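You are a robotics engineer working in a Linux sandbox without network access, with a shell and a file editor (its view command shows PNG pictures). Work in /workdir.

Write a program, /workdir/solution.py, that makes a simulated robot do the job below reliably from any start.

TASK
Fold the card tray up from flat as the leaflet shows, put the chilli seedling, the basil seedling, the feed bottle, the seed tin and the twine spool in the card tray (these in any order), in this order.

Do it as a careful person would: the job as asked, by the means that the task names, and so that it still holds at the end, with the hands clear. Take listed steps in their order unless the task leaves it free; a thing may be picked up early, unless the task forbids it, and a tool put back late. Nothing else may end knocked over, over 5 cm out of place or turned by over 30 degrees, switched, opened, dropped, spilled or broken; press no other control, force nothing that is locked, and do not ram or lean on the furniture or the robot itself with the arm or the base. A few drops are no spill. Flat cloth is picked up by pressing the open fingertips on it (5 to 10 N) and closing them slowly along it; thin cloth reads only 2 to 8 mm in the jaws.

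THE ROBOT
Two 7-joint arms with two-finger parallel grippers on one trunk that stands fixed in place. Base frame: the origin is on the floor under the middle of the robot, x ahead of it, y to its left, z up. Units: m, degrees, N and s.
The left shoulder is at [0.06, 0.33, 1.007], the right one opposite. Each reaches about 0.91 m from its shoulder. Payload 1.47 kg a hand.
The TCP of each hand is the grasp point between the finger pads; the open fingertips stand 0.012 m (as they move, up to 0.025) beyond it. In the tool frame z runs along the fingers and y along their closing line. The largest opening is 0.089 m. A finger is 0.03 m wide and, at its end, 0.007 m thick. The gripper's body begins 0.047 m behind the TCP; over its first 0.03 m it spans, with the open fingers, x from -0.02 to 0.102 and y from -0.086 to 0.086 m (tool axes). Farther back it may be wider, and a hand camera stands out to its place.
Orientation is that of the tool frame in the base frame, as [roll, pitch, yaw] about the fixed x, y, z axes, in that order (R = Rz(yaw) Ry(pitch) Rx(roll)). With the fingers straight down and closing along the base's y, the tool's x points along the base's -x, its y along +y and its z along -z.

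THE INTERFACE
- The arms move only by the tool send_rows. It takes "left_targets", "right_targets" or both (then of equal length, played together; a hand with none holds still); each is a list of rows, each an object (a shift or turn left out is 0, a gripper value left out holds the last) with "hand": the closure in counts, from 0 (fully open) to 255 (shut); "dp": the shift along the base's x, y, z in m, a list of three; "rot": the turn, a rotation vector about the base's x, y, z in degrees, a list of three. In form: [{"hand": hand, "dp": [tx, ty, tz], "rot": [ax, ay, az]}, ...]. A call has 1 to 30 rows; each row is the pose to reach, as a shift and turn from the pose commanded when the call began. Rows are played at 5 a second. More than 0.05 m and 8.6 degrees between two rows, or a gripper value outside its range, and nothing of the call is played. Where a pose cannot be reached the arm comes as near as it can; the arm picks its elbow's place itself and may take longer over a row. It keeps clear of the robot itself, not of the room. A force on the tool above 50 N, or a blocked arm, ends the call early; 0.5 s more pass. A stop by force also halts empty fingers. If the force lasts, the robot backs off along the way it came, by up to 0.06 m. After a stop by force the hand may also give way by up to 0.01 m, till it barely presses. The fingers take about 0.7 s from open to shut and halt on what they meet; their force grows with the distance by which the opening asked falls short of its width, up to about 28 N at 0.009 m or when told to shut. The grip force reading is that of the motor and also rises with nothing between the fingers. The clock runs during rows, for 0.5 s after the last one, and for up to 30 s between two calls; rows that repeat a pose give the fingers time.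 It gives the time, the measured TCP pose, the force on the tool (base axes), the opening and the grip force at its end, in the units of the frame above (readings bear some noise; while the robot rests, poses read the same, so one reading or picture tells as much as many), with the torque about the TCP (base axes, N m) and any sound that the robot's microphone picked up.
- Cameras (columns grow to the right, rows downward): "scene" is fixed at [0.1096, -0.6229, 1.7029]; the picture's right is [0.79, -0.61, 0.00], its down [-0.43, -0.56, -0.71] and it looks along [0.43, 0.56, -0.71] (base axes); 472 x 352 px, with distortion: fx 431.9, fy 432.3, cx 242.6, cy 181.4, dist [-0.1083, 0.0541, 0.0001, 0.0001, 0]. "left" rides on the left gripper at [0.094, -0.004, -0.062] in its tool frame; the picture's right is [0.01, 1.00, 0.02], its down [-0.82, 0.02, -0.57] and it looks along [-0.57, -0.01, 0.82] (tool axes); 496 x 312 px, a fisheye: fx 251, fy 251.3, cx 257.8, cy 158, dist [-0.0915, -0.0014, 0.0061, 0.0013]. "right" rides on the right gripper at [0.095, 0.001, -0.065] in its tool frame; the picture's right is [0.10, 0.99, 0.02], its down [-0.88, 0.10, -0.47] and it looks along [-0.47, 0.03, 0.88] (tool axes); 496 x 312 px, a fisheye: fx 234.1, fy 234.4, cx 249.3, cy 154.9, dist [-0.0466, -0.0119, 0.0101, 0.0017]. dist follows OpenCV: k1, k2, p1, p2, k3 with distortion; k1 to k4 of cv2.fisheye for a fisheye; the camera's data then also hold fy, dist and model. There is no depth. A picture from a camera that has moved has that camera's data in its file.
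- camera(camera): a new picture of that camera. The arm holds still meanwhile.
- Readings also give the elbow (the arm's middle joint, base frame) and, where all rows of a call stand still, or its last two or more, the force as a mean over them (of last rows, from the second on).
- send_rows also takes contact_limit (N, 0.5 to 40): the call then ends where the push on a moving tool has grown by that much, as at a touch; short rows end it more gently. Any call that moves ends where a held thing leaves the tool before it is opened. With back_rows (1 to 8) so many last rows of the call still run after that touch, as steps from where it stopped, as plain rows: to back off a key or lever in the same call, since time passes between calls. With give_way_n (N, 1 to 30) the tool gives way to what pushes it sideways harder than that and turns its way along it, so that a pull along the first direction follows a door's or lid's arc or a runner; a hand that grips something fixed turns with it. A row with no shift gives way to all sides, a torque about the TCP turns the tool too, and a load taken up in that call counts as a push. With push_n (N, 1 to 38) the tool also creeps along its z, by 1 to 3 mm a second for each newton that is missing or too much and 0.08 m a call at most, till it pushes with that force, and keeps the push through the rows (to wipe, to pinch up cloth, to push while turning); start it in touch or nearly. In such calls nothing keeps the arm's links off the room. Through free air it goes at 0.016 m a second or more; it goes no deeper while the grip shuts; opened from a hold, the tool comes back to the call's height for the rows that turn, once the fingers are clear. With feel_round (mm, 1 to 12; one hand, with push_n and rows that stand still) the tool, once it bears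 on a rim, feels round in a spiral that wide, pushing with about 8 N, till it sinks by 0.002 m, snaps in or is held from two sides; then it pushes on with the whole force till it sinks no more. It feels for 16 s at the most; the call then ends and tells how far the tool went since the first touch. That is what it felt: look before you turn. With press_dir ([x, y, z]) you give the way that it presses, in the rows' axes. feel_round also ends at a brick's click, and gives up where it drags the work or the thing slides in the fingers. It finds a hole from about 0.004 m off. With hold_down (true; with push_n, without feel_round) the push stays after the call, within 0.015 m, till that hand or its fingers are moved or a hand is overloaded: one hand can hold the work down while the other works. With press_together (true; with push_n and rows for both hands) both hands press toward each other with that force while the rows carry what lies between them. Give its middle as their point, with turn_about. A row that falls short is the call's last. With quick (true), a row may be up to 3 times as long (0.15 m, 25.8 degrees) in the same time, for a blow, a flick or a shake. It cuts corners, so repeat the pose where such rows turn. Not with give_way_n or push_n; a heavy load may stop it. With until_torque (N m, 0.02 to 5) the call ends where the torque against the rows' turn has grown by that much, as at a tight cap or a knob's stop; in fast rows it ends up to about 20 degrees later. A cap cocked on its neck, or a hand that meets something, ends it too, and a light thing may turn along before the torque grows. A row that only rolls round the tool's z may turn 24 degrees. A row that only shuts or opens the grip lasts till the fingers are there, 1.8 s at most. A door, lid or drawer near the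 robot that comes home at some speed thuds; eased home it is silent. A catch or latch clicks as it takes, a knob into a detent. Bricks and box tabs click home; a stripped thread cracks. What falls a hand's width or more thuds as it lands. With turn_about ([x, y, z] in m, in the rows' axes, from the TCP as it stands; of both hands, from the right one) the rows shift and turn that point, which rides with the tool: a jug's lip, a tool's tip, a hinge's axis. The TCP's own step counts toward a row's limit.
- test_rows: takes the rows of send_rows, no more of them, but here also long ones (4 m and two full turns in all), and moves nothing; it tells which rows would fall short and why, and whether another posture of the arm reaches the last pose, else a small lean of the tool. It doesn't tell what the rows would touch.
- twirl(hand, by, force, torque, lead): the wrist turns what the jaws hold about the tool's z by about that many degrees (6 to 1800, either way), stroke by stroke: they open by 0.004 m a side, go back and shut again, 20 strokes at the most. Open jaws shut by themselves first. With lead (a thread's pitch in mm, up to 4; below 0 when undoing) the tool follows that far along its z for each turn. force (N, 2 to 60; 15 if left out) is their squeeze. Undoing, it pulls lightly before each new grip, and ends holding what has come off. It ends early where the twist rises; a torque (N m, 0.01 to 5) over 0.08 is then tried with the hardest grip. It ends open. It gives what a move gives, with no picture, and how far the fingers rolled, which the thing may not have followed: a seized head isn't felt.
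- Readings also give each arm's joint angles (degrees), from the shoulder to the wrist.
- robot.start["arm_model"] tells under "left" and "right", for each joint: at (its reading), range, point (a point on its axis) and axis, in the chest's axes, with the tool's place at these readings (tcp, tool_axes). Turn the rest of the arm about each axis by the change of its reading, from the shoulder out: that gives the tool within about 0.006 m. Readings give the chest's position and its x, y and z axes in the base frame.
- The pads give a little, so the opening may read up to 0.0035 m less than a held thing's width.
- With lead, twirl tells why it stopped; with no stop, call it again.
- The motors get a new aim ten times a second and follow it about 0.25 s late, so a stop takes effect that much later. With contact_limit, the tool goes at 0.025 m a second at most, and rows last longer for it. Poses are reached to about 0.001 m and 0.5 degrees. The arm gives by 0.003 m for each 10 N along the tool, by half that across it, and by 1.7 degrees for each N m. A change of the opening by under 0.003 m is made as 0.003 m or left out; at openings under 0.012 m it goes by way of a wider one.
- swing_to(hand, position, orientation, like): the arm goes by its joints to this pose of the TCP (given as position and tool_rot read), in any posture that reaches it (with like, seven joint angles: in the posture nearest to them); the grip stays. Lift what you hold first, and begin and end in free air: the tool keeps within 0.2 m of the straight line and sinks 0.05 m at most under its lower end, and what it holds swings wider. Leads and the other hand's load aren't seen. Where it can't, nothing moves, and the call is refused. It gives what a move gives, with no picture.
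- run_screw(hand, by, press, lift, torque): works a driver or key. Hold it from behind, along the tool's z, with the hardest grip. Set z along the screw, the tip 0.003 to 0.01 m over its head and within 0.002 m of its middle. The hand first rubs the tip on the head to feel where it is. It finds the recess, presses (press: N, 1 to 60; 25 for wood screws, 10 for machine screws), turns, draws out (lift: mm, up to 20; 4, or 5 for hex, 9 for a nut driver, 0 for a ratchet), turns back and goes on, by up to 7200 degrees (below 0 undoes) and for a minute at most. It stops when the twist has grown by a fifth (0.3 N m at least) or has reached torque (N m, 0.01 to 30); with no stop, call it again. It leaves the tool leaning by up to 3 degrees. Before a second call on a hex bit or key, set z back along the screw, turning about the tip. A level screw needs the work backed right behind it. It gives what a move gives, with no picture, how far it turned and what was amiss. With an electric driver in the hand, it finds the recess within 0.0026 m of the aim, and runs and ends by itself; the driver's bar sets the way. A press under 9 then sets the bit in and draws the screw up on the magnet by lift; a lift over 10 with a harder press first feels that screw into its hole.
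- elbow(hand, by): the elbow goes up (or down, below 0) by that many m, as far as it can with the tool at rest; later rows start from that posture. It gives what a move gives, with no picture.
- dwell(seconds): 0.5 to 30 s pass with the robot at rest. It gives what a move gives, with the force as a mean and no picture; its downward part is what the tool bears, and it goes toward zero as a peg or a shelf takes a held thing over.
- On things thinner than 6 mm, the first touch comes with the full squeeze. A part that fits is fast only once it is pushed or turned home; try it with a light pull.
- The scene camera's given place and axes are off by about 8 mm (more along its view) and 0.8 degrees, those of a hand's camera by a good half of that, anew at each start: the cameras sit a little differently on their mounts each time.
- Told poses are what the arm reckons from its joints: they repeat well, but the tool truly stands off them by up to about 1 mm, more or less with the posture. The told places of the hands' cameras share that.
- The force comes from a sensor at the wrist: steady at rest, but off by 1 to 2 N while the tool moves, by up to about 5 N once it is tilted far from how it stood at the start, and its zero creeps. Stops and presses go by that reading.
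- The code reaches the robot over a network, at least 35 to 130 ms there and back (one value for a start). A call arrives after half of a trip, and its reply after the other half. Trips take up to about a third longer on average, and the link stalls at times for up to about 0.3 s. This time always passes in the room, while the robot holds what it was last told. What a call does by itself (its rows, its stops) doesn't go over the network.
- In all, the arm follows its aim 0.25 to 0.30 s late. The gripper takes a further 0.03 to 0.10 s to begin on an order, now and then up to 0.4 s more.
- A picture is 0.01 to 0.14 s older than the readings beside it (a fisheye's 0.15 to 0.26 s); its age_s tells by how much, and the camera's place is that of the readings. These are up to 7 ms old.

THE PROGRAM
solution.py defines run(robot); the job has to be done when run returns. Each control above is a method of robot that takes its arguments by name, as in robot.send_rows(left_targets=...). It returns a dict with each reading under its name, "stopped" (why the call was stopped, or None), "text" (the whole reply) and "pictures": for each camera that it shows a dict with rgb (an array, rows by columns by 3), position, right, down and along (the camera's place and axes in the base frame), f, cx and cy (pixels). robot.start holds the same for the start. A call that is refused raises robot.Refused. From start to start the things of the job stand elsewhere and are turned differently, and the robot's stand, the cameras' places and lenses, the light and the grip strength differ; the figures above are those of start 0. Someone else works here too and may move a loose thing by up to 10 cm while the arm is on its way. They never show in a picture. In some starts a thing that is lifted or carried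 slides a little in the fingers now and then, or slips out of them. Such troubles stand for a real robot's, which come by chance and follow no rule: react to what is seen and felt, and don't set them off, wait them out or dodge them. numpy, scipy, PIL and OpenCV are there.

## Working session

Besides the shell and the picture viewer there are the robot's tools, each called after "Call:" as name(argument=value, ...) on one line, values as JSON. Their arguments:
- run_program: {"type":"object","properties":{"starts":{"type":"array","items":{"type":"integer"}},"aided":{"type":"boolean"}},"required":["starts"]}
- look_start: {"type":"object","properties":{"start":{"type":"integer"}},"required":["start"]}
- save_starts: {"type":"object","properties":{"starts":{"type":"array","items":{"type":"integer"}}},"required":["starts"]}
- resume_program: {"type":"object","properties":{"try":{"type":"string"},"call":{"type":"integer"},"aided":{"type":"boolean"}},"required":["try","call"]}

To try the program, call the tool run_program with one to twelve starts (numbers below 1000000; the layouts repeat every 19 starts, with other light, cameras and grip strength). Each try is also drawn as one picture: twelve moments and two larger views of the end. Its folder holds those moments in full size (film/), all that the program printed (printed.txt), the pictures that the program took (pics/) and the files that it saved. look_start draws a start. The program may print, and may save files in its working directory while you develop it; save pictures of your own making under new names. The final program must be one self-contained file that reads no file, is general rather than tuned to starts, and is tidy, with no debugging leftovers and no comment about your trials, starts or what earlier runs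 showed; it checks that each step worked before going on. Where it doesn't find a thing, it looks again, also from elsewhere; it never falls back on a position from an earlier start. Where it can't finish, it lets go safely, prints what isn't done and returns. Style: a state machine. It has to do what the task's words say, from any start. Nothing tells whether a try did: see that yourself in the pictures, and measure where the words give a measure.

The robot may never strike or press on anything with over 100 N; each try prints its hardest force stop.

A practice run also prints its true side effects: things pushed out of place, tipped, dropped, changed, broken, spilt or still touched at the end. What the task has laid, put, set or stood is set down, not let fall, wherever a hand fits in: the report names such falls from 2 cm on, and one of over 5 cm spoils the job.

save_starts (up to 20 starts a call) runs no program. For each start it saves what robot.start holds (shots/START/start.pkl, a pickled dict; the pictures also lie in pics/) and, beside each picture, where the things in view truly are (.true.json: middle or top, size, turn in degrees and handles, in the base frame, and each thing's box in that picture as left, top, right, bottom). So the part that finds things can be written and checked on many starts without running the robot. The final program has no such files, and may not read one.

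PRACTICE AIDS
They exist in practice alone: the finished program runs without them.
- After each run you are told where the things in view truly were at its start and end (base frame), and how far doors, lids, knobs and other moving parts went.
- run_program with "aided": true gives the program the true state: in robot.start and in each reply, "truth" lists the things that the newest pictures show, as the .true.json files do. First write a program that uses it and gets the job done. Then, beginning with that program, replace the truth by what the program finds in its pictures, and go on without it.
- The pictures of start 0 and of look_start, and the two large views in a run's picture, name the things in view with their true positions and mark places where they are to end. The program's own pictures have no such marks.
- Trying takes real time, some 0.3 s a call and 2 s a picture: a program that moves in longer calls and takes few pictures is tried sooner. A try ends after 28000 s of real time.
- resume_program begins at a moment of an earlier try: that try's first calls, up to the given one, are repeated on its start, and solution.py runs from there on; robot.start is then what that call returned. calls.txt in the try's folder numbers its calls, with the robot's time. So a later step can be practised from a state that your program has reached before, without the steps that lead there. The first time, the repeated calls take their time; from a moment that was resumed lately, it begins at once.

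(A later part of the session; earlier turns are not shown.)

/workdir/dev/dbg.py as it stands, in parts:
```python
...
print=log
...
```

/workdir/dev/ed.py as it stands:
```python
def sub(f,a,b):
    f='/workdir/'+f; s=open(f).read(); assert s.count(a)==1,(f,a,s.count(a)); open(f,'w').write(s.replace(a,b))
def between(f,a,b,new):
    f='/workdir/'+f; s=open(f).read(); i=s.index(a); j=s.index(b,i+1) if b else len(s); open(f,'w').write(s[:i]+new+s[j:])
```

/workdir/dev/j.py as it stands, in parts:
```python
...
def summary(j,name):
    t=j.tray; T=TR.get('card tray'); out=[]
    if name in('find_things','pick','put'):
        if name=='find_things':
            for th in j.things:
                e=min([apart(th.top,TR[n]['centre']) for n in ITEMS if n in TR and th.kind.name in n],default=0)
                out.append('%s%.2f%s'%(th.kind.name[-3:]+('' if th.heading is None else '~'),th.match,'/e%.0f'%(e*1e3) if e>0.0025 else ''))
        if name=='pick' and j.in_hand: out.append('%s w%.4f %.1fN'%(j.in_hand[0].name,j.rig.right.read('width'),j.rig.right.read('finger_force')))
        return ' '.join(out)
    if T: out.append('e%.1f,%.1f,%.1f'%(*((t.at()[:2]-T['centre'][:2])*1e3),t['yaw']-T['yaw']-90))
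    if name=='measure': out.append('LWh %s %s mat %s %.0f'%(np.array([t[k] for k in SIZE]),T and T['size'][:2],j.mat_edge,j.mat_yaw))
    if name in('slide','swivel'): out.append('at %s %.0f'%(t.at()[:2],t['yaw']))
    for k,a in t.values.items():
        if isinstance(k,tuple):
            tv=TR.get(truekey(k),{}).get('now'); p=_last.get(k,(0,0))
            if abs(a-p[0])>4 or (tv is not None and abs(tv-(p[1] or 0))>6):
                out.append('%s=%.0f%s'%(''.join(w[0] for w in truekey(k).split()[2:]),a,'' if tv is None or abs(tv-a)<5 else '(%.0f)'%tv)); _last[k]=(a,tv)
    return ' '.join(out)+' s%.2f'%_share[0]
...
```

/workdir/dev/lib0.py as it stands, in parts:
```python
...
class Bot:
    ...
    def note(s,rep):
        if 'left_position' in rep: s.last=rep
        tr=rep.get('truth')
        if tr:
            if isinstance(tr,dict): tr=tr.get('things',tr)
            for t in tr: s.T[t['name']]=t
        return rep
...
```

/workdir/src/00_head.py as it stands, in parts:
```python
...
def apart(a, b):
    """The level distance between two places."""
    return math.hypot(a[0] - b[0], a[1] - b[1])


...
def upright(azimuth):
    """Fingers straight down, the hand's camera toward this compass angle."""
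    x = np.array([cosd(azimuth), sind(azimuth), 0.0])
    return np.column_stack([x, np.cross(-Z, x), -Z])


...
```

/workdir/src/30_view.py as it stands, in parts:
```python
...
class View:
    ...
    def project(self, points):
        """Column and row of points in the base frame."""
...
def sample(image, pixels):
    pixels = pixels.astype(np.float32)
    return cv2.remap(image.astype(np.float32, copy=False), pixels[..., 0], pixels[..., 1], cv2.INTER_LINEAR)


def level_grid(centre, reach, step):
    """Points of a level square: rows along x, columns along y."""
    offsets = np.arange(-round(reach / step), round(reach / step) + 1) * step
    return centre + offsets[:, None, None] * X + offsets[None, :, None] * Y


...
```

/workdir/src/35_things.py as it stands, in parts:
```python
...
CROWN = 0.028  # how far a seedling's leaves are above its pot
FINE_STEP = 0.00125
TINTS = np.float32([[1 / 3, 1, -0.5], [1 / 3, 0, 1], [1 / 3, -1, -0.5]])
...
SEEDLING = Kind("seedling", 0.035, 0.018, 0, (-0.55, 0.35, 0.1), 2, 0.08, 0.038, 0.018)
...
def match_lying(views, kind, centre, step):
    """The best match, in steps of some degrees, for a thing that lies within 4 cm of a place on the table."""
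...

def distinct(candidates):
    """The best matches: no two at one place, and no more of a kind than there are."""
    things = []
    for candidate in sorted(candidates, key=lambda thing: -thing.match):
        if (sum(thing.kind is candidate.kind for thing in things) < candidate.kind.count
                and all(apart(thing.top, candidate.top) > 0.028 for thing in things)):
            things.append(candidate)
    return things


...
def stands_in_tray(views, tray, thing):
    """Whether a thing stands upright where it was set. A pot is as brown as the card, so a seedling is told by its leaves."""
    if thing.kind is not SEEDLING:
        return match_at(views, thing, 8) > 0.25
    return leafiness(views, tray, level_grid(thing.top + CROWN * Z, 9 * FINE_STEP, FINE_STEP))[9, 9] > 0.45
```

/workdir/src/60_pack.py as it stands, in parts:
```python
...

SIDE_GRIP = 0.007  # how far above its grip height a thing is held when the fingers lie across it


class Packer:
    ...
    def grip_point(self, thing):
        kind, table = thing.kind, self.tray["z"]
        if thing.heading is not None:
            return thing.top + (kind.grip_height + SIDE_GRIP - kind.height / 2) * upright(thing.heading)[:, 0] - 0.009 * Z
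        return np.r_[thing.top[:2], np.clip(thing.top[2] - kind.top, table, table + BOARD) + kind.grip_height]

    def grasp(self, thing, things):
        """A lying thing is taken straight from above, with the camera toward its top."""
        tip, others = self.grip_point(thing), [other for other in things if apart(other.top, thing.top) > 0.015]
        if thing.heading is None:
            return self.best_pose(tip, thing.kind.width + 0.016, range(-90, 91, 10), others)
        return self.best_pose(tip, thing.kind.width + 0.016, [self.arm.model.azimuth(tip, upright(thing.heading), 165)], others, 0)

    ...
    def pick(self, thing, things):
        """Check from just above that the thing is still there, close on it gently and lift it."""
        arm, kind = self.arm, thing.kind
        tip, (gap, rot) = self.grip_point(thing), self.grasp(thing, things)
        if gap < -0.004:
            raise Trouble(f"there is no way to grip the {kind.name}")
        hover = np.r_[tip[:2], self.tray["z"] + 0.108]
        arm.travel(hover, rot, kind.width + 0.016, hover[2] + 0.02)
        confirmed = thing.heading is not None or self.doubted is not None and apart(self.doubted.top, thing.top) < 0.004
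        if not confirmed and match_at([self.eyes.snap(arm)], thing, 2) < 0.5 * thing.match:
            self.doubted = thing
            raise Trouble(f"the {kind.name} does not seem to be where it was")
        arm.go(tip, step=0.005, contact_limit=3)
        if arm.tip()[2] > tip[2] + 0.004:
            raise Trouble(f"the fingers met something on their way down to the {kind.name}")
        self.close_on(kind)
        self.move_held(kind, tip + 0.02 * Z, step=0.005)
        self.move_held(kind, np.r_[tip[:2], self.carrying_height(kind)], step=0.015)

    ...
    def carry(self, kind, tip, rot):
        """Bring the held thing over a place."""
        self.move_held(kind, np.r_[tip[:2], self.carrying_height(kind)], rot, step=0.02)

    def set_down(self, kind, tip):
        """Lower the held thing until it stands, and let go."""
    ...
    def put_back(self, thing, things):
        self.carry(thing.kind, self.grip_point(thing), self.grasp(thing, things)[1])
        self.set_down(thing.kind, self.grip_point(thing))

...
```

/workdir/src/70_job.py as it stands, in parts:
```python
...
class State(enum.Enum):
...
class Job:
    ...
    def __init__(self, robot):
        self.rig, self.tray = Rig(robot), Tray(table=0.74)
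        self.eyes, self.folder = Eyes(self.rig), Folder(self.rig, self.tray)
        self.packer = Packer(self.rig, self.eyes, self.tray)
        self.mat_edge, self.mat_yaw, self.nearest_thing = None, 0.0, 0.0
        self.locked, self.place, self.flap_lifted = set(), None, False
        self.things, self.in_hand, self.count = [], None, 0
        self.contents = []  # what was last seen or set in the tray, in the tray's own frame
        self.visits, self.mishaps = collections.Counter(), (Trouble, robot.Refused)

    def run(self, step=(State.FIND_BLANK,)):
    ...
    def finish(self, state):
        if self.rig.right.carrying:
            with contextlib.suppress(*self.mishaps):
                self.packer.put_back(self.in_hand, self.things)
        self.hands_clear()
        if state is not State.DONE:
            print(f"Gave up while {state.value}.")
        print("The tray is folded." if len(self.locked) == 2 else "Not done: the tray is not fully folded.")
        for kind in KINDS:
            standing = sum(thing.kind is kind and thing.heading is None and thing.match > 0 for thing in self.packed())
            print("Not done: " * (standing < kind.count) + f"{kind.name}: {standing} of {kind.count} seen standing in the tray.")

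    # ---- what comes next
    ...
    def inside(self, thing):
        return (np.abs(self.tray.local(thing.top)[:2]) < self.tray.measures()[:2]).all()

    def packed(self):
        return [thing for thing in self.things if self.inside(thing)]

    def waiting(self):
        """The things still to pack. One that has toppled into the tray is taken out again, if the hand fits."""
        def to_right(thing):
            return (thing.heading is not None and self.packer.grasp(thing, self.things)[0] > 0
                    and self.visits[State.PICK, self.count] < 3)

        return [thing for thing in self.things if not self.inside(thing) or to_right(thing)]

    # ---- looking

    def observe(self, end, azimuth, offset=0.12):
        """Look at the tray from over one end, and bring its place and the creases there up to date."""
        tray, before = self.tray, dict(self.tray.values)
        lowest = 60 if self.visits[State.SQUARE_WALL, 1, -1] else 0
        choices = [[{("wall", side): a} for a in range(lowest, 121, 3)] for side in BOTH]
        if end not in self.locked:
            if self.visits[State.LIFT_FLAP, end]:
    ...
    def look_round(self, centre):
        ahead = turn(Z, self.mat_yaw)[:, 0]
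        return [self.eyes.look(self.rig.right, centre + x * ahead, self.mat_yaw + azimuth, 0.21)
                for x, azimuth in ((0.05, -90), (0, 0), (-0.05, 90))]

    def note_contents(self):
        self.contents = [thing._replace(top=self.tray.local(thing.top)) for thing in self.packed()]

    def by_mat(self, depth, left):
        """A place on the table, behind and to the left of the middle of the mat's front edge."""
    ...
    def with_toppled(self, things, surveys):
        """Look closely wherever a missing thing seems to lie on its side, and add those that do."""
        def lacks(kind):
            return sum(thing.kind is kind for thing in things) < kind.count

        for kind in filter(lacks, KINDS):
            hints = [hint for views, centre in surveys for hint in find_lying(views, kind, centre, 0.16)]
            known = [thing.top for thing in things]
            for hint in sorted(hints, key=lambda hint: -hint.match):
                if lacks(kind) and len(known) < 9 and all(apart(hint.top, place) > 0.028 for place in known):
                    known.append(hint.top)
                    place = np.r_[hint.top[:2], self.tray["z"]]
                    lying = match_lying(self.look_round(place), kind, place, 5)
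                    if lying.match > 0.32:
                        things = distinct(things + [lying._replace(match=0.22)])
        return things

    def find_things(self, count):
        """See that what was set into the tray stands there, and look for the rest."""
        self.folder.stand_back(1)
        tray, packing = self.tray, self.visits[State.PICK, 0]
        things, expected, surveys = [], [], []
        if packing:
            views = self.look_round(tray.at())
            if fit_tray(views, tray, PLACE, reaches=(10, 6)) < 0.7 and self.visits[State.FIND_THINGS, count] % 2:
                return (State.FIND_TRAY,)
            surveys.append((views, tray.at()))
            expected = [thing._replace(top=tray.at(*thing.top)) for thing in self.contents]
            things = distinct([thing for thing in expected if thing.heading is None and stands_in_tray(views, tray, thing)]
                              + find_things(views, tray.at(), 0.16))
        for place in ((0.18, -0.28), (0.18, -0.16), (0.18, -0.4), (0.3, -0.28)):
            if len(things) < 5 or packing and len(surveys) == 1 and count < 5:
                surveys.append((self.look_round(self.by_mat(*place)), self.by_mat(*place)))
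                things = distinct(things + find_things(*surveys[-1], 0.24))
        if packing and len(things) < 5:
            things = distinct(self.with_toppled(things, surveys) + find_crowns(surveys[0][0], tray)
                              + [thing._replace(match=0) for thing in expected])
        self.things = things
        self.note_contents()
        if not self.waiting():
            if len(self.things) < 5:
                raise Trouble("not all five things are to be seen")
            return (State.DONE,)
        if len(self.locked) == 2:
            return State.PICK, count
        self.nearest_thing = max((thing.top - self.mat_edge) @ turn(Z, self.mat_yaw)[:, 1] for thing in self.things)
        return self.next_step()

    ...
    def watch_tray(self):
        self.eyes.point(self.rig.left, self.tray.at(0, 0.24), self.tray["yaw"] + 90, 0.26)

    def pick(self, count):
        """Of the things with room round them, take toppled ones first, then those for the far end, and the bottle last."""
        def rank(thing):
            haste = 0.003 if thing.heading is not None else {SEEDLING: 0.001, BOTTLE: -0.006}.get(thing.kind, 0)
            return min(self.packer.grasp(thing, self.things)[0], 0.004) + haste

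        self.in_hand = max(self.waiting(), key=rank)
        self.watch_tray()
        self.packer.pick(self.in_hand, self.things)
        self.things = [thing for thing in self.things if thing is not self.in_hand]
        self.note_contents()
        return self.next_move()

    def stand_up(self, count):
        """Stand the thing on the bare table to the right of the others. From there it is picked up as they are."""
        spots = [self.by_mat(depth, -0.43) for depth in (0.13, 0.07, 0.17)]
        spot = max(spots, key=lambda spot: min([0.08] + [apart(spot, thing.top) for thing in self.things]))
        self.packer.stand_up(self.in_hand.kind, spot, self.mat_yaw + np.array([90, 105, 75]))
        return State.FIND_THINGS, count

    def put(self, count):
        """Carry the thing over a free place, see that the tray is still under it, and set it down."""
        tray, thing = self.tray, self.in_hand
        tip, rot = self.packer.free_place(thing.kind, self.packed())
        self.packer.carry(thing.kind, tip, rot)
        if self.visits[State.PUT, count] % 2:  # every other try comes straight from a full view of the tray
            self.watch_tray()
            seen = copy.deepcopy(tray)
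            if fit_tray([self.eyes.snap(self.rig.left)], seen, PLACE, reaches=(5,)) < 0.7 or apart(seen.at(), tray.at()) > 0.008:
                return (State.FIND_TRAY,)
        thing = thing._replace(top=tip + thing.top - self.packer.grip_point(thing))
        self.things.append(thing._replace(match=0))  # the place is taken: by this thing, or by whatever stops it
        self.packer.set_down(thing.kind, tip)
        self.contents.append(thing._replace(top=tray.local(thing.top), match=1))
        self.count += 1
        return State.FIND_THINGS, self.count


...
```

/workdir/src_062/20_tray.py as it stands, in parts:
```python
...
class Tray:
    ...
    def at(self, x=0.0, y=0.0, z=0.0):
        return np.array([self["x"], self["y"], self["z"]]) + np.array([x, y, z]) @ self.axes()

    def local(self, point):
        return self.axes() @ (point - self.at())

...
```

```bash
cd /workdir && cp -r src src_071 && cd dev && python3 - <<'E'
from ed import *
f='src/70_job.py'
sub(f,'''        self.things, self.in_hand, self.count = [], None, 0
        self.contents = []  # what was last seen or set in the tray, in the tray's own frame
''','''        self.loose, self.in_hand, self.count = [], None, 0
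        self.contents = []  # what was last seen or set in the tray, in the tray's own frame
''')
sub(f,'self.packer.put_back(self.in_hand, self.things)','self.packer.put_back(self.in_hand, self.things())')
sub(f,'''            standing = sum(thing.kind is kind and thing.heading is None and thing.match > 0 for thing in self.packed())
            print("Not done: " * (standing < kind.count) + f"{kind.name}: {standing} of {kind.count} seen standing in the tray.")
''','''            standing = sum(thing.kind is kind and thing.heading is None and thing.match > 0 for thing in self.contents)
            verdict = "Done" if standing >= kind.count else "Not done"
            print(f"{verdict}: {kind.name}, {standing} of {kind.count} seen standing in the tray.")
''')
between(f,'    def packed(self):','    # ---- looking','''    def note(self, things):
        self.loose = [thing for thing in things if not self.inside(thing)]
        self.contents = [thing._replace(top=self.tray.local(thing.top)) for thing in things if self.inside(thing)]

    def packed(self):
        return [thing._replace(top=self.tray.at(*thing.top)) for thing in self.contents]

    def things(self):
        return self.loose + self.packed()

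    def waiting(self):
        """The things still to pack. One that has toppled into the tray is taken out again, if the hand fits."""
        toppled = [thing for thing in self.packed() if thing.heading is not None and self.visits[State.PICK, self.count] < 3]
        return self.loose + [thing for thing in toppled if self.packer.grasp(thing, self.things())[0] >= LEAST_GAP]

''')
sub(f,'''    def note_contents(self):
        self.contents = [thing._replace(top=self.tray.local(thing.top)) for thing in self.packed()]

''','')
sub(f,'''                    lying = match_lying(self.look_round(place), kind, place, 5)
                    if lying.match > 0.32:
                        things = distinct(things + [lying._replace(match=0.22)])
''','''                    views = self.look_round(place)
                    lying = match_lying(views, kind, place, 5)
                    if lying.match > 0.32:
                        lying = toward_leaves(views, lying) if kind is SEEDLING else lying
                        things = distinct(things + [lying._replace(match=0.22)])
''')
sub(f,'''            expected = [thing._replace(top=tray.at(*thing.top)) for thing in self.contents]
            things = distinct([thing for thing in expected if thing.heading is None and stands_in_tray(views, tray, thing)]
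                              + find_things(views, tray.at(), 0.16))
''','''            standing = [thing for thing in self.packed() if thing.heading is None and stands_in_tray(views, tray, thing)]
            things = distinct([thing._replace(match=max(thing.match, 0.1)) for thing in standing] + find_things(views, tray.at(), 0.16))
''')
sub(f,'things, expected, surveys = [], [], []','things, surveys = [], []')
sub(f,'''for thing in expected])
        self.things = things
        self.note_contents()
        if not self.waiting():
            if len(self.things) < 5:''','''for thing in self.packed()])
        self.note(things)
        if not self.waiting():
            if len(things) < 5:''')
sub(f,'[:, 1] for thing in self.things)','[:, 1] for thing in things)')
sub(f,'self.packer.grasp(thing, self.things)[0], 0.004)','self.packer.grasp(thing, self.things())[0], 0.004)')
sub(f,'''        self.packer.pick(self.in_hand, self.things)
        self.things = [thing for thing in self.things if thing is not self.in_hand]
        self.note_contents()
''','''        self.packer.pick(self.in_hand, self.things())
        self.note(besides(self.in_hand, self.things()))
''')
sub(f,'apart(spot, thing.top) for thing in self.things]','apart(spot, thing.top) for thing in self.loose]')
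sub(f,'''        self.packer.carry(thing.kind, tip, rot)
        if self.visits[State.PUT, count] % 2:  # every other try comes straight from a full view of the tray
            self.watch_tray()
''','''        self.watch_tray()
        self.packer.carry(thing.kind, tip, rot)
        if self.visits[State.PUT, count] % 2:  # every other try comes straight from a full view of the tray
''')
sub(f,'''        thing = thing._replace(top=tip + thing.top - self.packer.grip_point(thing))
        self.things.append(thing._replace(match=0))  # the place is taken: by this thing, or by whatever stops it
        self.packer.set_down(thing.kind, tip)
        self.contents.append(thing._replace(top=tray.local(thing.top), match=1))
''','''        thing = thing._replace(top=tray.local(tip + thing.top - self.packer.grip_point(thing)))
        self.contents.append(thing._replace(match=0))  # the place is taken: by this thing, or by whatever stops it
        self.packer.set_down(thing.kind, tip)
        self.contents[-1] = thing._replace(match=1)
''')
sub(f,"        self.visits, self.mishaps = collections.Counter(), (Trouble, robot.Refused)\n","        self.visits = collections.Counter()\n        self.mishaps = Trouble, robot.Refused, ValueError  # the last where a picture shows too little to fit anything to\n")
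f='src/60_pack.py'
sub(f,'''when the fingers lie across it
''','''when the fingers lie across it
LEAST_GAP = -0.004  # the hand's outline is reckoned a little too wide, so it may overlap a neighbour by this much
''')
sub(f,'[other for other in things if apart(other.top, thing.top) > 0.015]','besides(thing, things)')
sub(f,'if gap < -0.004:','if gap < LEAST_GAP:')
f='src/35_things.py'
sub(f,'''def distinct(candidates):''','''def toward_leaves(views, seedling):
    """A lying pot looks alike from both ends: its top is the end beyond which the colour is more mottled."""
    def mottle(place):
        return np.mean([sample(view.logs @ TINTS[:, 2], view.project(level_grid(place, 0.016, FINE_STEP))).std() for view in views])

    along = upright(seedling.heading)[:, 0]
    pot, stem = seedling.top - (SEEDLING.height - SEEDLING.top) / 2 * along, (SEEDLING.top / 2 + CROWN) * along
    if mottle(pot + stem) > mottle(pot - stem):
        return seedling
    return seedling._replace(top=2 * pot - seedling.top, heading=seedling.heading + 180)


def besides(thing, things):
    return [other for other in things if apart(other.top, thing.top) > 0.015]


def distinct(candidates):''')
E
cd .. && grep -n "self.things\b[^(]" src/*.py; cat src/30_view.py | sed -n 1,200p; cat dev/mk
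```

```text
# ---------------------------------------------------------------- pictures

CARD_WARMTH = 0.5  # by how much log(red / blue) of the card exceeds that of the grey table
MAP_STEP = 0.004


def box(xs, ys, zs):
    return np.array([[x, y, z] for x in xs for y in ys for z in zs])


def hand_boxes(width):
    """The two fingers, the gripper with its camera and the wrist, as boxes in the tool frame."""
    tip, parts = tip_length(width), []
    for side in BOTH:
        parts.append(box((-0.016, 0.016), side * (width / 2 + np.array([-0.001, 0.012])), (tip - 0.045, tip + 0.001)))
        parts.append(box((-0.021, 0.021), side * (width / 2 + np.array([-0.004, 0.04])), (-0.09, tip - 0.04)))
    return parts + [box((-0.045, 0.045), (-0.06, 0.06), (-0.33, -0.047)), box((0, 0.125), (-0.05, 0.05), (-0.11, -0.047))]


class View:
    """A picture of a hand's camera. The mount holds that camera's shift (m) and turn (rad) on its bracket."""

    def __init__(self, picture, mount):
        self.picture, self.mount = picture, mount
        self.rgb = picture["rgb"].astype(np.float32)
        self.logs = np.log(cv2.GaussianBlur(self.rgb, (0, 0), 0.7) + 6)
        self.shape = self.rgb.shape[:2]
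        rows, columns = np.indices(self.shape)
        self.clear = (np.hypot(columns - picture["cx"], rows - picture["cy"]) < 0.47 * self.shape[1]).astype(np.uint8)
        self.clear[:2] = self.clear[-2:] = 0
        self.exposure = math.log(self.rgb[self.clear > 0].mean() + 6)

    def eye(self):
        return self.picture["position"] + self.mount[:3] @ self.axes()

    def axes(self):
        return np.array([self.picture[name] for name in ("right", "down", "along")])

    def project(self, points):
        """Column and row of points in the base frame."""
        c, k = self.picture, self.picture["dist"]
        seen = (points - self.eye()) @ self.axes().T
        seen = seen + np.cross(self.mount[3:], seen)
        off = np.hypot(seen[..., 0], seen[..., 1]) + 1e-9
        angle = np.minimum(np.arctan2(off, seen[..., 2]), 1.5)
        if c.get("model") == "fisheye":
            radius = angle * np.polyval([*k[::-1], 1], angle ** 2)
        else:
            radius = np.minimum(np.tan(angle), 1.3)
            radius = radius * np.polyval([k[4], k[1], k[0], 1], radius ** 2)
        return seen[..., :2] * (radius / off)[..., None] * [c["f"], c["fy"]] + [c["cx"], c["cy"]]

    def draw(self, shapes):
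        """The pixels that some flat outlines cover."""
        return np.minimum(self.paint(shapes), 1)

    def paint(self, shapes):
        """For each pixel, the number of the last outline that covers it."""
        numbers = np.zeros(self.shape, np.uint8)
        for number, corners in enumerate(shapes, 1):
            points = np.concatenate(np.linspace(corners, np.roll(corners, -1, 0), 6, endpoint=False, axis=1))
            cv2.fillPoly(numbers, [np.round(self.project(points) * 16).astype(np.int32)], number, shift=4)
        return numbers

    def hide(self, corners):
        """Leave out the pixels behind a box."""
        if ((corners - self.eye()) @ self.axes()[2]).max() > 0:
            hull = cv2.convexHull(np.round(self.project(corners)).astype(np.int32))
            cv2.fillConvexPoly(self.clear, hull, 0)
            cv2.polylines(self.clear, [hull], True, 0, 12)

    def card(self, tray):
        """The pixels that show the tray."""
        return (self.draw(tray.faces(self.eye())) & self.clear) > 0

    def card_warmth(self, tray):
        """The warmth that the card has in this picture."""
        warmth = (self.logs[..., 0] - self.logs[..., 2])[self.card(tray)]
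        return np.percentile(warmth, 55) if len(warmth) > 300 else CARD_WARMTH


def sample(image, pixels):
    pixels = pixels.astype(np.float32)
    return cv2.remap(image.astype(np.float32, copy=False), pixels[..., 0], pixels[..., 1], cv2.INTER_LINEAR)


def level_grid(centre, reach, step):
    """Points of a level square: rows along x, columns along y."""
    offsets = np.arange(-round(reach / step), round(reach / step) + 1) * step
    return centre + offsets[:, None, None] * X + offsets[None, :, None] * Y


def cast(points, eye, height):
    """Where an eye sees points against a level plane."""
    return eye + (points - eye) * ((height - eye[2]) / (points[:, 2] - eye[2]))[:, None]


def search_tray(view, tray, reach, turns, scales=(1.0,)):
    """Move the tray to where its outline suits the warm colours in a view best; gives the match, up to 1."""
    half = round(0.3 / MAP_STEP)
    grid = level_grid(tray.at(), reach + half * MAP_STEP, MAP_STEP)
    pixels, eye = view.project(grid), view.eye()
    clear = (sample(view.clear, pixels) > 0.99).astype(np.float32)
    logs = sample(view.logs, pixels)
    if clear.sum() < 1000:
        return 0.0
    logs -= np.median(logs[clear > 0], axis=0)
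    warm = (logs[..., 0] - logs[..., 2] + 0.5 * np.minimum(logs[..., 1] + 0.3, 0)).clip(-0.6, 0.6) * clear
    start, best = dict(tray.values), (0.0, {})

    def summed(image, template):
        return cv2.matchTemplate(image, template, cv2.TM_CCORR)

    for by, scale in itertools.product(turns, scales):
        trial = {"yaw": start["yaw"] + by, **{key: start[key] * scale for key in SIZE}}
        tray.values.update(trial)
        inside = np.zeros((2 * half + 1, 2 * half + 1), np.float32)
        for face in tray.faces(eye):
            cells = (cast(face, eye, tray["z"]) - tray.at())[:, 1::-1] / MAP_STEP + half
            cv2.fillPoly(inside, [cells.round().astype(np.int32)], 1)
        around = cv2.dilate(inside, np.ones((11, 11))) - inside
        inside -= 0.9 * cv2.erode(inside, np.ones((11, 11)))
        n_in, n_out = summed(clear, inside) + 1, summed(clear, around) + 1
        mean_in, mean_out = summed(warm, inside) / n_in, summed(warm, around) / n_out
        spread = np.sqrt(np.maximum(summed(warm ** 2, inside) / n_in - mean_in ** 2, 0))
        match = (mean_in - mean_out - spread) / CARD_WARMTH * np.minimum(1, np.minimum(n_in, n_out) / (0.35 * around.sum()))
        row, column = np.unravel_index(match.argmax(), match.shape)
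        if match[row, column] > best[0]:
            best = match[row, column], dict(zip("xy", grid[row + half, column + half]), **trial)
    tray.values.update({**start, **best[1]})
    return best[0]


def find_edges(view, tray, reach):
    """Where the card ends near the tray's outline, within some pixels.

    Gives the outline's points (as weights on the faces' corners), their normals in the picture,
    the pixels found, and how many points were looked at.
    """
    faces = tray.faces(view.eye())
    corners, mask = np.concatenate(faces), view.draw(faces)
    pairs = [(first + i, first + (i + 1) % len(face))
             for first, face in zip(np.cumsum([0] + [len(f) for f in faces]), faces) for i in range(len(face))]
    weights, tangents, one = [], [], np.eye(len(corners))
    for i, j in pairs:
        length = np.linalg.norm(corners[j] - corners[i])
        for part in np.arange(0.005, length - 0.004, 0.004) / length:
            weights.append(one[i] * (1 - part) + one[j] * part)
            tangents.append((corners[j] - corners[i]) * 0.001 / length)
    weights = np.array(weights)
    pixels = view.project(weights @ corners)
    normals = (view.project(weights @ corners + tangents) - pixels)[:, ::-1] * [1, -1]
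    normals /= np.linalg.norm(normals, axis=1, keepdims=True) + 1e-9

    def across(image, offsets):
        return sample(image, pixels[:, None] + normals[:, None] * np.array(offsets)[:, None])

    normals *= np.where(across(mask, [2.5]) > 0.5, -1, 1)
    offsets = np.arange(-reach - 3, reach + 3.1, 0.5)
    looked = ((across(mask, [2.5, 4, 6]).max(1) < 0.1) & (across(mask, [-2, -4]).min(1) > 0.9)
              & (across(view.clear, offsets).min(1) > 0.99))
    warmth = view.card_warmth(tray)
    colours = across(view.rgb, offsets)
    card = colours[..., 0] - math.exp(warmth - CARD_WARMTH) * colours[..., 2]
    fall = -ndimage.gaussian_filter1d(card, 2, axis=1, order=1)
    k, rows = fall[:, 6:-6].argmax(1) + 6, np.arange(len(fall))
    before, peak, after = (fall[rows, k + d] for d in (-1, 0, 1))
    found = offsets[k] + 0.25 * (after - before) / np.maximum(2 * peak - before - after, 1e-3)
    logs = np.log(colours + 6)
    inner, outer = ((logs[..., 0] - logs[..., 2] - warmth)[rows, k + d] for d in (-6, 6))
    good = looked & (peak >= np.maximum(before, after)) & (inner > -0.25) & (inner - outer > 0.18)
    return weights[good], normals[good], (pixels + normals * found[:, None])[good], looked.sum()


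def fit_tray(views, tray, free, mounts=(), reaches=(10, 5, 3)):
    """Fit some of the tray's values, and cameras' mounts, to its outline; gives the share of it that fits."""
    spreads = np.array([0.02 if key in ("x", "y", "z") + SIZE else 10.0 for key in free]
                       + ([0.004] * 3 + [0.008] * 3) * len(mounts))
    expected = np.r_[[tray[key] for key in free], np.zeros(6 * len(mounts))]
    guess = (np.concatenate([[tray[key] for key in free], *mounts]) - expected) / spreads

    def misses(scaled, edges):
        values = expected + scaled * spreads
        tray.values.update(zip(free, values))
        for mount, part in zip(mounts, values[len(free):].reshape(-1, 6)):
            mount[:] = part
        return np.concatenate([((view.project(weights @ np.concatenate(tray.faces(view.eye()))) - found) * normals).sum(1)
                               for view, (weights, normals, found, _) in zip(views, edges)])

    for reach in reaches:
        edges = [find_edges(view, tray, reach) for view in views]
        for _ in range(2):
            miss = misses(guess, edges)
            jac = np.column_stack([(misses(guess + nudge, edges) - miss) * 1e3 for nudge in np.eye(len(guess)) / 1e3])
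            move = np.zeros(len(guess))
            for width in (1, 0.5, 0.25, 0.2, 0.2):
                trust = jac.T / (1 + ((miss + jac @ move) / (width * reach)) ** 2)
                move = -np.linalg.solve(trust @ jac + 2 * np.eye(len(guess)), trust @ miss + 2 * guess)
            guess = guess + move
    return (np.abs(misses(guess, edges)) < reaches[-1] / 2).sum() / max(40, sum(found[3] for found in edges))
#!/bin/bash
cd /workdir; cat src/[0-8]*.py dev/dbg.py "$@" > solution.py; python3 -m py_compile solution.py
```

```bash
cd /workdir && sed -i 's/for th in j.things:/for th in j.things():/' dev/j.py && dev/mk dev/j.py && cat dev/odd && cat dev/dbg.py | head -60
```

```text
#!/bin/bash
# odd PREFIX : what was unusual in each run
for r in /workdir/runs/$1*; do echo "== $(basename $r) $(grep -E '^\[' $r/log.txt | sed -E 's/^[^ ]* [^ ]* ([a-z_]*\([^ ]*\)).*/\1/' | grep -vE '^(hold|slide)' | sort | uniq -c | awk '$1>1{printf "%s x%d ",$2,$1}')"; grep -vE "^\[|heard: click|left the tool|^The tray is folded" $r/log.txt | cut -c1-150 | uniq -c | head -${2:-6}; done
ARM= {'arm_model': {'left': {'at': [50.56, -14.46, -23.06, 117.54, -5.78, 75.85, -150.41], 'range': [[-175.0, 175.0], [-116.0, 118.0], [-175.0, 175.0], [-3.0, 181.0], [-175.0, 175.0], [-95.0, 178.0], [-175.0, 175.0]], 'point': [[0.06, 0.33, 0.0], [0.06, 0.33, 0.0], [0.0135, 0.3865, 0.2837], [0.0591, 0.3635, 0.2958], [0.3682, 0.1971, 0.287], [0.3682, 0.1971, 0.287], [0.4344, 0.1595, 0.1901]], 'axis': [[0.0, 0.0, -1.0], [0.7723, 0.6353, 0.0], [0.1587, -0.1929, -0.9683], [0.4696, 0.8774, -0.0978], [-0.8435, 0.4786, 0.2439], [0.4935, 0.8698, -0.0002], [-0.0004, 0.0004, 1.0]], 'slides': [False, False, False, False, False, False, False], 'tcp': [0.4344, 0.1595, 0.0403], 'tool_axes': [[-1.0, -0.0003, -0.0004],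 [-0.0003, 1.0, -0.0004], [0.0004, -0.0004, -1.0]]}, 'right': {'at': [-30.99, 8.5, -9.66, 104.61, 1.54, 67.05, 138.81], 'range': [[-175.0, 175.0], [-116.0, 118.0], [-175.0, 175.0], [-3.0, 181.0], [-175.0, 175.0], [-95.0, 178.0], [-175.0, 175.0]], 'point': [[0.06, -0.33, 0.0], [0.06, -0.33, 0.0], [0.0971, -0.3523, 0.2898], [0.1365, -0.3862, 0.2821], [0.398, -0.612, 0.2197], [0.398, -0.612, 0.2197], [0.4552, -0.662, 0.1227]], 'axis': [[0.0, 0.0, 1.0], [0.5149, 0.8573, 0.0], [0.1267, -0.0761, 0.989], [0.6499, 0.7596, -0.0248], [0.6932, -0.6058, -0.3905], [0.658, 0.753, -0.0001], [-0.0005, 0.0003, -1.0]], 'slides': [False, False, False, False, False, False, False], 'tcp': [0.4551, -0.662, -0.0271], 'tool_axes': [[-1.0, -0.0008, 0.0005], [-0.0008, 1.0, 0.0003], [-0.0005, 0.0003, -1.0]]}}, 'chest position': [-0.0, -0.0002, 1.0071]}
import pickle, traceback
np.set_printoptions(precision=4,suppress=True,linewidth=200)
_log=open('log.txt','w'); _full=open('full.txt','w'); TR={}; NC=[0]
def log(*a):
    s=' '.join(str(x) for x in a)+'\n'; _log.write(s); _log.flush(); _full.write('## '+s)
print=log
def _note(rep):
    for t in rep.get('truth') or []: TR[t['name']]=t
def angles():
    return ' '.join('%s=%.0f'%(''.join(w[0] for w in n.split()[2:]),t['now']) for n,t in sorted(TR.items()) if abs(t.get('now',0))>1.5)
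def tinfo():
    t=TR.get('card tray',{}); return '%s %s %s t%s'%(angles(),t.get('centre'),t.get('yaw'),t.get('tilt'))
_call=Rig.call
def _dcall(self,control,**a):
    rep=_call(self,control,**a); _note(rep); NC[0]+=1
    extra=[l for l in rep['text'].split('\n') if not l.startswith(('left_','right_','left joints allow','right joints allow','chest','clock','stops so far'))]
    h='left' if 'left_targets' in a or a.get('hand')=='left' or a.get('camera')=='left' else 'right'
    r=self.reply
    _full.write('%d %s %s t=%s p%s F%s w%s g%s q%s | %s %s\n'%(NC[0],control,h,r['clock'],getattr(self,h).tip(),r[h+'_ft_force'],r[h+'_width'],r[h+'_finger_force'],np.round(r[h+'_joint angles']).astype(int),tinfo(),extra if control!='camera' else ''));_full.flush()
    if control=='camera':
        pickle.dump({'pic':rep['pictures'][a['camera']],'cam':a['camera'],'truth':rep.get('truth'),'reply':{k:v for k,v in r.items() if k!='pictures'}},open('p%03d.pkl'%NC[0],'wb'))
    elif extra and 'as much as was asked' not in extra[0]: log('  [%d]'%NC[0],h,[e[:220] for e in extra])
    return rep
Rig.call=_dcall
def st(arm,tag=''):
    log('[%d]'%NC[0],tag,arm.hand[0],arm.tip(),'F',arm.force(),'w',arm.read('width'),'|',tinfo())
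def devrig(robot,n0=0):
    NC[0]=n0
    if 'arm_model' not in robot.start: robot.start.update(ARM)
    if 'left_position' not in robot.start:
        robot.start.update(robot.dwell(seconds=0.5)); NC[0]+=1
    _note(robot.start); g=Rig(robot)
    for a in (g.left,g.right):
        if np.linalg.norm(a.force())>2: a.aim=(a.aim[0]-a.give(a.force()),a.aim[1]); a.crept=True
    return g
```

Call:
run_program(starts=[760000,779001,798002,817003,836004,855005,874006,893007,912008,931009,950010,969011])

```text
start 760000: the program ran to its end; ended at 1327 s after 665 calls; force stops 0; side effects: none; picture: runs/072_start760000/film.png
truly, at the start (base frame, m): card tray middle [0.674, 0.213, 0.742], turned -115.0 degrees; chilli seedling middle [0.533, -0.104, 0.788], turned -71.0 degrees; card tray inside top [0.677, 0.211, 0.743], turned -115.0 degrees; basil seedling middle [0.546, -0.194, 0.788], turned -173.0 degrees; feed bottle middle [0.67, -0.108, 0.787], turned 93.0 degrees; seed tin middle [0.594, -0.126, 0.768], turned -28.0 degrees; twine spool middle [0.62, -0.2, 0.774], turned 152.0 degrees; card tray right front ear middle [0.532, 0.122, 0.742], turned to 0.0 degrees (shut 90.0, open 0.0); parts board middle [0.589, -0.152, 0.744], turned -93.0 degrees; card tray front wall middle [0.59, 0.251, 0.742], turned to 0.0 degrees (shut 90.0, open 0.0); card tray right outer wall middle [0.614, 0.082, 0.742], turned to 0.0 degrees (shut 90.0, open 0.0); card tray right wall top middle [0.601, 0.054, 0.742], turned to 0.0 degrees (shut 90.0, open 0.0); card tray right inner wall middle [0.588, 0.026, 0.742], turned to 0.0 degrees (shut 90.0, open 0.0)
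truly, at the end (base frame, m): card tray middle [0.555, 0.119, 0.742], turned -105.0 degrees; chilli seedling middle [0.598, 0.166, 0.783], turned -32.0 degrees; card tray inside top [0.559, 0.118, 0.743], turned -105.0 degrees; basil seedling middle [0.536, 0.182, 0.783], turned 174.0 degrees; feed bottle middle [0.554, 0.122, 0.782], turned 168.0 degrees; seed tin middle [0.57, 0.057, 0.764], turned -17.0 degrees; twine spool middle [0.508, 0.073, 0.769], turned 137.0 degrees; parts board middle [0.589, -0.152, 0.744], turned -93.0 degrees; card tray right wall top middle [0.527, 0.009, 0.797], turned to 88.5 degrees (shut 90.0, open 0.0); card tray right outer wall middle [0.526, 0.006, 0.77], turned to 89.5 degrees (shut 90.0, open 0.0); card tray right inner wall middle [0.528, 0.013, 0.77], turned to 90.7 degrees (shut 90.0, open 0.0); card tray left wall top middle [0.584, 0.228, 0.797], turned to 86.0 degrees (shut 90.0, open 0.0); card tray left outer wall middle [0.585, 0.232, 0.77], turned to 89.5 degrees (shut 90.0, open 0.0); card tray left inner wall middle [0.583, 0.225, 0.771], turned to 93.3 degrees (shut 90.0, open 0.0); seed cloth middle [0.708, -0.395, 0.765], its own corners [[0.617, -0.352, 0.754], [0.682, -0.398, 0.741], [0.794, -0.435, 0.741], [0.711, -0.354, 0.779]], 14% lying open; card tray front wall middle [0.493, 0.135, 0.77], turned to 89.4 degrees (shut 90.0, open 0.0)
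truly, parts that move: card tray right front ear turns from 90 (shut) to 0 (open) degrees: 0 at the start, -72.7 to 171.6 on the way, 89.6 at the end; card tray front wall turns from 90 (shut) to 0 (open) degrees: 0 at the start, 0 to 159.2 on the way, 89.4 at the end; card tray right outer wall turns from 90 (shut) to 0 (open) degrees: 0 at the start, 0 to 90.1 on the way, 89.5 at the end; card tray right wall top turns from 90 (shut) to 0 (open) degrees: 0 at the start, 0 to 97.9 on the way, 88.5 at the end; card tray right inner wall turns from 90 (shut) to 0 (open) degrees: 0 at the start, -3.5 to 108.1 on the way, 90.7 at the end; card tray left front ear turns from 90 (shut) to 0 (open) degrees: 0 at the start, -72.7 to 172 on the way, 89.6 at the end; card tray left outer wall turns from 90 (shut) to 0 (open) degrees: 0 at the start, 0 to 90.2 on the way, 89.5 at the end; card tray left wall top turns from 90 (shut) to 0 (open) degrees: 0 at the start, 0 to 99.2 on the way, 86 at the end

start 779001: the program ran to its end; ended at 1391 s after 691 calls; force stops 0; side effects: none; picture: runs/072_start779001/film.png
truly, at the start (base frame, m): card tray middle [0.554, 0.18, 0.74], turned -68.0 degrees; chilli seedling middle [0.469, -0.092, 0.785], turned 103.0 degrees; card tray inside top [0.558, 0.182, 0.741], turned -68.0 degrees; basil seedling middle [0.483, -0.175, 0.785], turned 5.0 degrees; feed bottle middle [0.627, -0.139, 0.787], turned -99.0 degrees; seed tin middle [0.551, -0.114, 0.767], turned 89.0 degrees; twine spool middle [0.555, -0.198, 0.772], turned -76.0 degrees; parts board middle [0.527, -0.145, 0.743], turned -106.0 degrees; card tray left front ear middle [0.414, 0.272, 0.74], turned to 0.0 degrees (shut 90.0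, open 0.0); seed cloth middle [0.673, -0.396, 0.763], its own corners [[0.581, -0.354, 0.752], [0.646, -0.398, 0.739], [0.759, -0.434, 0.739], [0.675, -0.355, 0.777]], 14% lying open; card tray front wall middle [0.463, 0.144, 0.74], turned to 0.0 degrees (shut 90.0, open 0.0); card tray left outer wall middle [0.505, 0.305, 0.74], turned to 0.0 degrees (shut 90.0, open 0.0); card tray left wall top middle [0.494, 0.332, 0.74], turned to 0.0 degrees (shut 90.0, open 0.0); card tray left inner wall middle [0.483, 0.359, 0.74], turned to 0.0 degrees (shut 90.0, open 0.0); card tray right inner wall middle [0.624, 0.001, 0.74], turned to 0.0 degrees (shut 90.0, open 0.0); card tray right front ear middle [0.514, 0.018, 0.74], turned to 0.0 degrees (shut 90.0, open 0.0)
truly, at the end (base frame, m): card tray middle [0.506, 0.099, 0.74], turned -102.0 degrees; chilli seedling middle [0.553, 0.14, 0.779], turned 12.0 degrees; card tray inside top [0.51, 0.098, 0.741], turned -102.0 degrees; basil seedling middle [0.476, 0.154, 0.779], turned -7.0 degrees; feed bottle middle [0.507, 0.101, 0.781], turned -21.0 degrees; seed tin middle [0.534, 0.044, 0.761], turned 93.0 degrees; twine spool middle [0.458, 0.059, 0.766], turned -68.0 degrees; parts board middle [0.527, -0.145, 0.743], turned -106.0 degrees; card tray right wall top middle [0.485, -0.004, 0.792], turned to 88.0 degrees (shut 90.0, open 0.0); card tray right outer wall middle [0.484, -0.008, 0.766], turned to 89.4 degrees (shut 90.0, open 0.0); card tray right inner wall middle [0.485, -0.001, 0.766], turned to 91.2 degrees (shut 90.0, open 0.0); card tray left wall top middle [0.527, 0.202, 0.792], turned to 88.5 degrees (shut 90.0, open 0.0); card tray left outer wall middle [0.527, 0.205, 0.766], turned to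 89.4 degrees (shut 90.0, open 0.0); card tray left inner wall middle [0.526, 0.198, 0.766], turned to 90.7 degrees (shut 90.0, open 0.0); seed cloth middle [0.673, -0.396, 0.763], its own corners [[0.581, -0.354, 0.752], [0.646, -0.398, 0.739], [0.759, -0.434, 0.739], [0.675, -0.355, 0.777]], 14% lying open; card tray front wall middle [0.435, 0.113, 0.766], turned to 89.4 degrees (shut 90.0, open 0.0)
truly, parts that move: card tray left front ear turns from 90 (shut) to 0 (open) degrees: 0 at the start, -74.2 to 172 on the way, 89.6 at the end; card tray front wall turns from 90 (shut) to 0 (open) degrees: 0 at the start, 0 to 159.5 on the way, 89.4 at the end; card tray left outer wall turns from 90 (shut) to 0 (open) degrees: 0 at the start, 0 to 89.9 on the way, 89.4 at the end; card tray left wall top turns from 90 (shut) to 0 (open) degrees: 0 at the start, -0.1 to 98.6 on the way, 88.5 at the end; card tray left inner wall turns from 90 (shut) to 0 (open) degrees: 0 at the start, -5 to 109.9 on the way, 90.7 at the end; card tray right inner wall turns from 90 (shut) to 0 (open) degrees: 0 at the start, -4.8 to 109.8 on the way, 91.2 at the end; card tray right front ear turns from 90 (shut) to 0 (open) degrees: 0 at the start, -74.2 to 171.7 on the way, 89.6 at the end; card tray left back ear turns from 90 (shut) to 0 (open) degrees: 0 at the start, -71.9 to 172 on the way, 89.6 at the end

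start 798002: the program ran to its end; ended at 1313 s after 674 calls; force stops 0; side effects: none; picture: runs/072_start798002/film.png
truly, at the start (base frame, m): card tray middle [0.44, 0.212, 0.735], turned -54.0 degrees; chilli seedling middle [0.353, -0.123, 0.778], turned -8.0 degrees; card tray inside top [0.444, 0.214, 0.736], turned -54.0 degrees; basil seedling middle [0.399, -0.187, 0.778], turned -19.0 degrees; feed bottle middle [0.503, -0.123, 0.777], turned 19.0 degrees; seed tin middle [0.438, -0.13, 0.761], turned -41.0 degrees; twine spool middle [0.485, -0.197, 0.765], turned -76.0 degrees; parts board middle [0.432, -0.153, 0.737], turned -93.0 degrees; seed cloth middle [0.627, -0.365, 0.758], its own corners [[0.529, -0.341, 0.747], [0.602, -0.373, 0.734], [0.719, -0.387, 0.734], [0.622, -0.324, 0.771]], 14% lying open; card tray front wall middle [0.363, 0.156, 0.735], turned to 0.0 degrees (shut 90.0, open 0.0); card tray back wall middle [0.518, 0.268, 0.735], turned to 0.0 degrees (shut 90.0, open 0.0); card tray right outer wall middle [0.521, 0.1, 0.735], turned to 0.0 degrees (shut 90.0, open 0.0); card tray right front ear middle [0.443, 0.047, 0.735], turned to 0.0 degrees (shut 90.0, open 0.0); card tray left outer wall middle [0.36, 0.323, 0.735], turned to 0.0 degrees (shut 90.0, open 0.0); card tray left front ear middle [0.285, 0.266, 0.735], turned to 0.0 degrees (shut 90.0, open 0.0); card tray right wall top middle [0.54, 0.075, 0.735], turned to 0.0 degrees (shut 90.0, open 0.0)
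truly, at the end (base frame, m): card tray middle [0.428, 0.073, 0.735], turned -90.0 degrees; chilli seedling middle [0.461, 0.123, 0.773], turned -9.0 degrees; card tray inside top [0.432, 0.073, 0.736], turned -90.0 degrees; basil seedling middle [0.394, 0.123, 0.773], turned -29.0 degrees; feed bottle middle [0.428, 0.076, 0.771], turned 109.0 degrees; seed tin middle [0.462, 0.026, 0.756], turned -25.0 degrees; twine spool middle [0.394, 0.025, 0.76], turned -105.0 degrees; parts board middle [0.432, -0.153, 0.737], turned -93.0 degrees; card tray right wall top middle [0.428, -0.032, 0.792], turned to 89.7 degrees (shut 90.0, open 0.0); card tray right outer wall middle [0.428, -0.035, 0.764], turned to 89.5 degrees (shut 90.0, open 0.0); card tray right inner wall middle [0.428, -0.028, 0.764], turned to 89.6 degrees (shut 90.0, open 0.0); seed cloth middle [0.627, -0.365, 0.758], its own corners [[0.529, -0.341, 0.747], [0.602, -0.373, 0.734], [0.719, -0.387, 0.734], [0.622, -0.324, 0.771]], 14% lying open; card tray left wall top middle [0.429, 0.179, 0.792], turned to 87.5 degrees (shut 90.0, open 0.0); card tray left outer wall middle [0.429, 0.182, 0.764], turned to 89.5 degrees (shut 90.0, open 0.0); card tray front wall middle [0.361, 0.073, 0.764], turned to 89.4 degrees (shut 90.0, open 0.0); card tray back wall middle [0.495, 0.073, 0.764], turned to 89.4 degrees (shut 90.0, open 0.0)
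truly, parts that move: card tray front wall turns from 90 (shut) to 0 (open) degrees: 0 at the start, 0 to 160.5 on the way, 89.4 at the end; card tray back wall turns from 90 (shut) to 0 (open) degrees: 0 at the start, 0 to 159.8 on the way, 89.4 at the end; card tray right outer wall turns from 90 (shut) to 0 (open) degrees: 0 at the start, 0 to 90.5 on the way, 89.5 at the end; card tray right front ear turns from 90 (shut) to 0 (open) degrees: 0 at the start, -76.8 to 171.4 on the way, 89.6 at the end; card tray left outer wall turns from 90 (shut) to 0 (open) degrees: 0 at the start, 0 to 90 on the way, 89.5 at the end; card tray left front ear turns from 90 (shut) to 0 (open) degrees: 0 at the start, -76.8 to 172 on the way, 89.6 at the end; card tray right wall top turns from 90 (shut) to 0 (open) degrees: 0 at the start, 0 to 98.9 on the way, 89.7 at the end; card tray left back ear turns from 90 (shut) to 0 (open) degrees: 0 at the start, -74.5 to 172 on the way, 89.6 at the end

start 817003: the program ran to its end; ended at 1268 s after 661 calls; force stops 0; side effects: none; picture: runs/072_start817003/film.png
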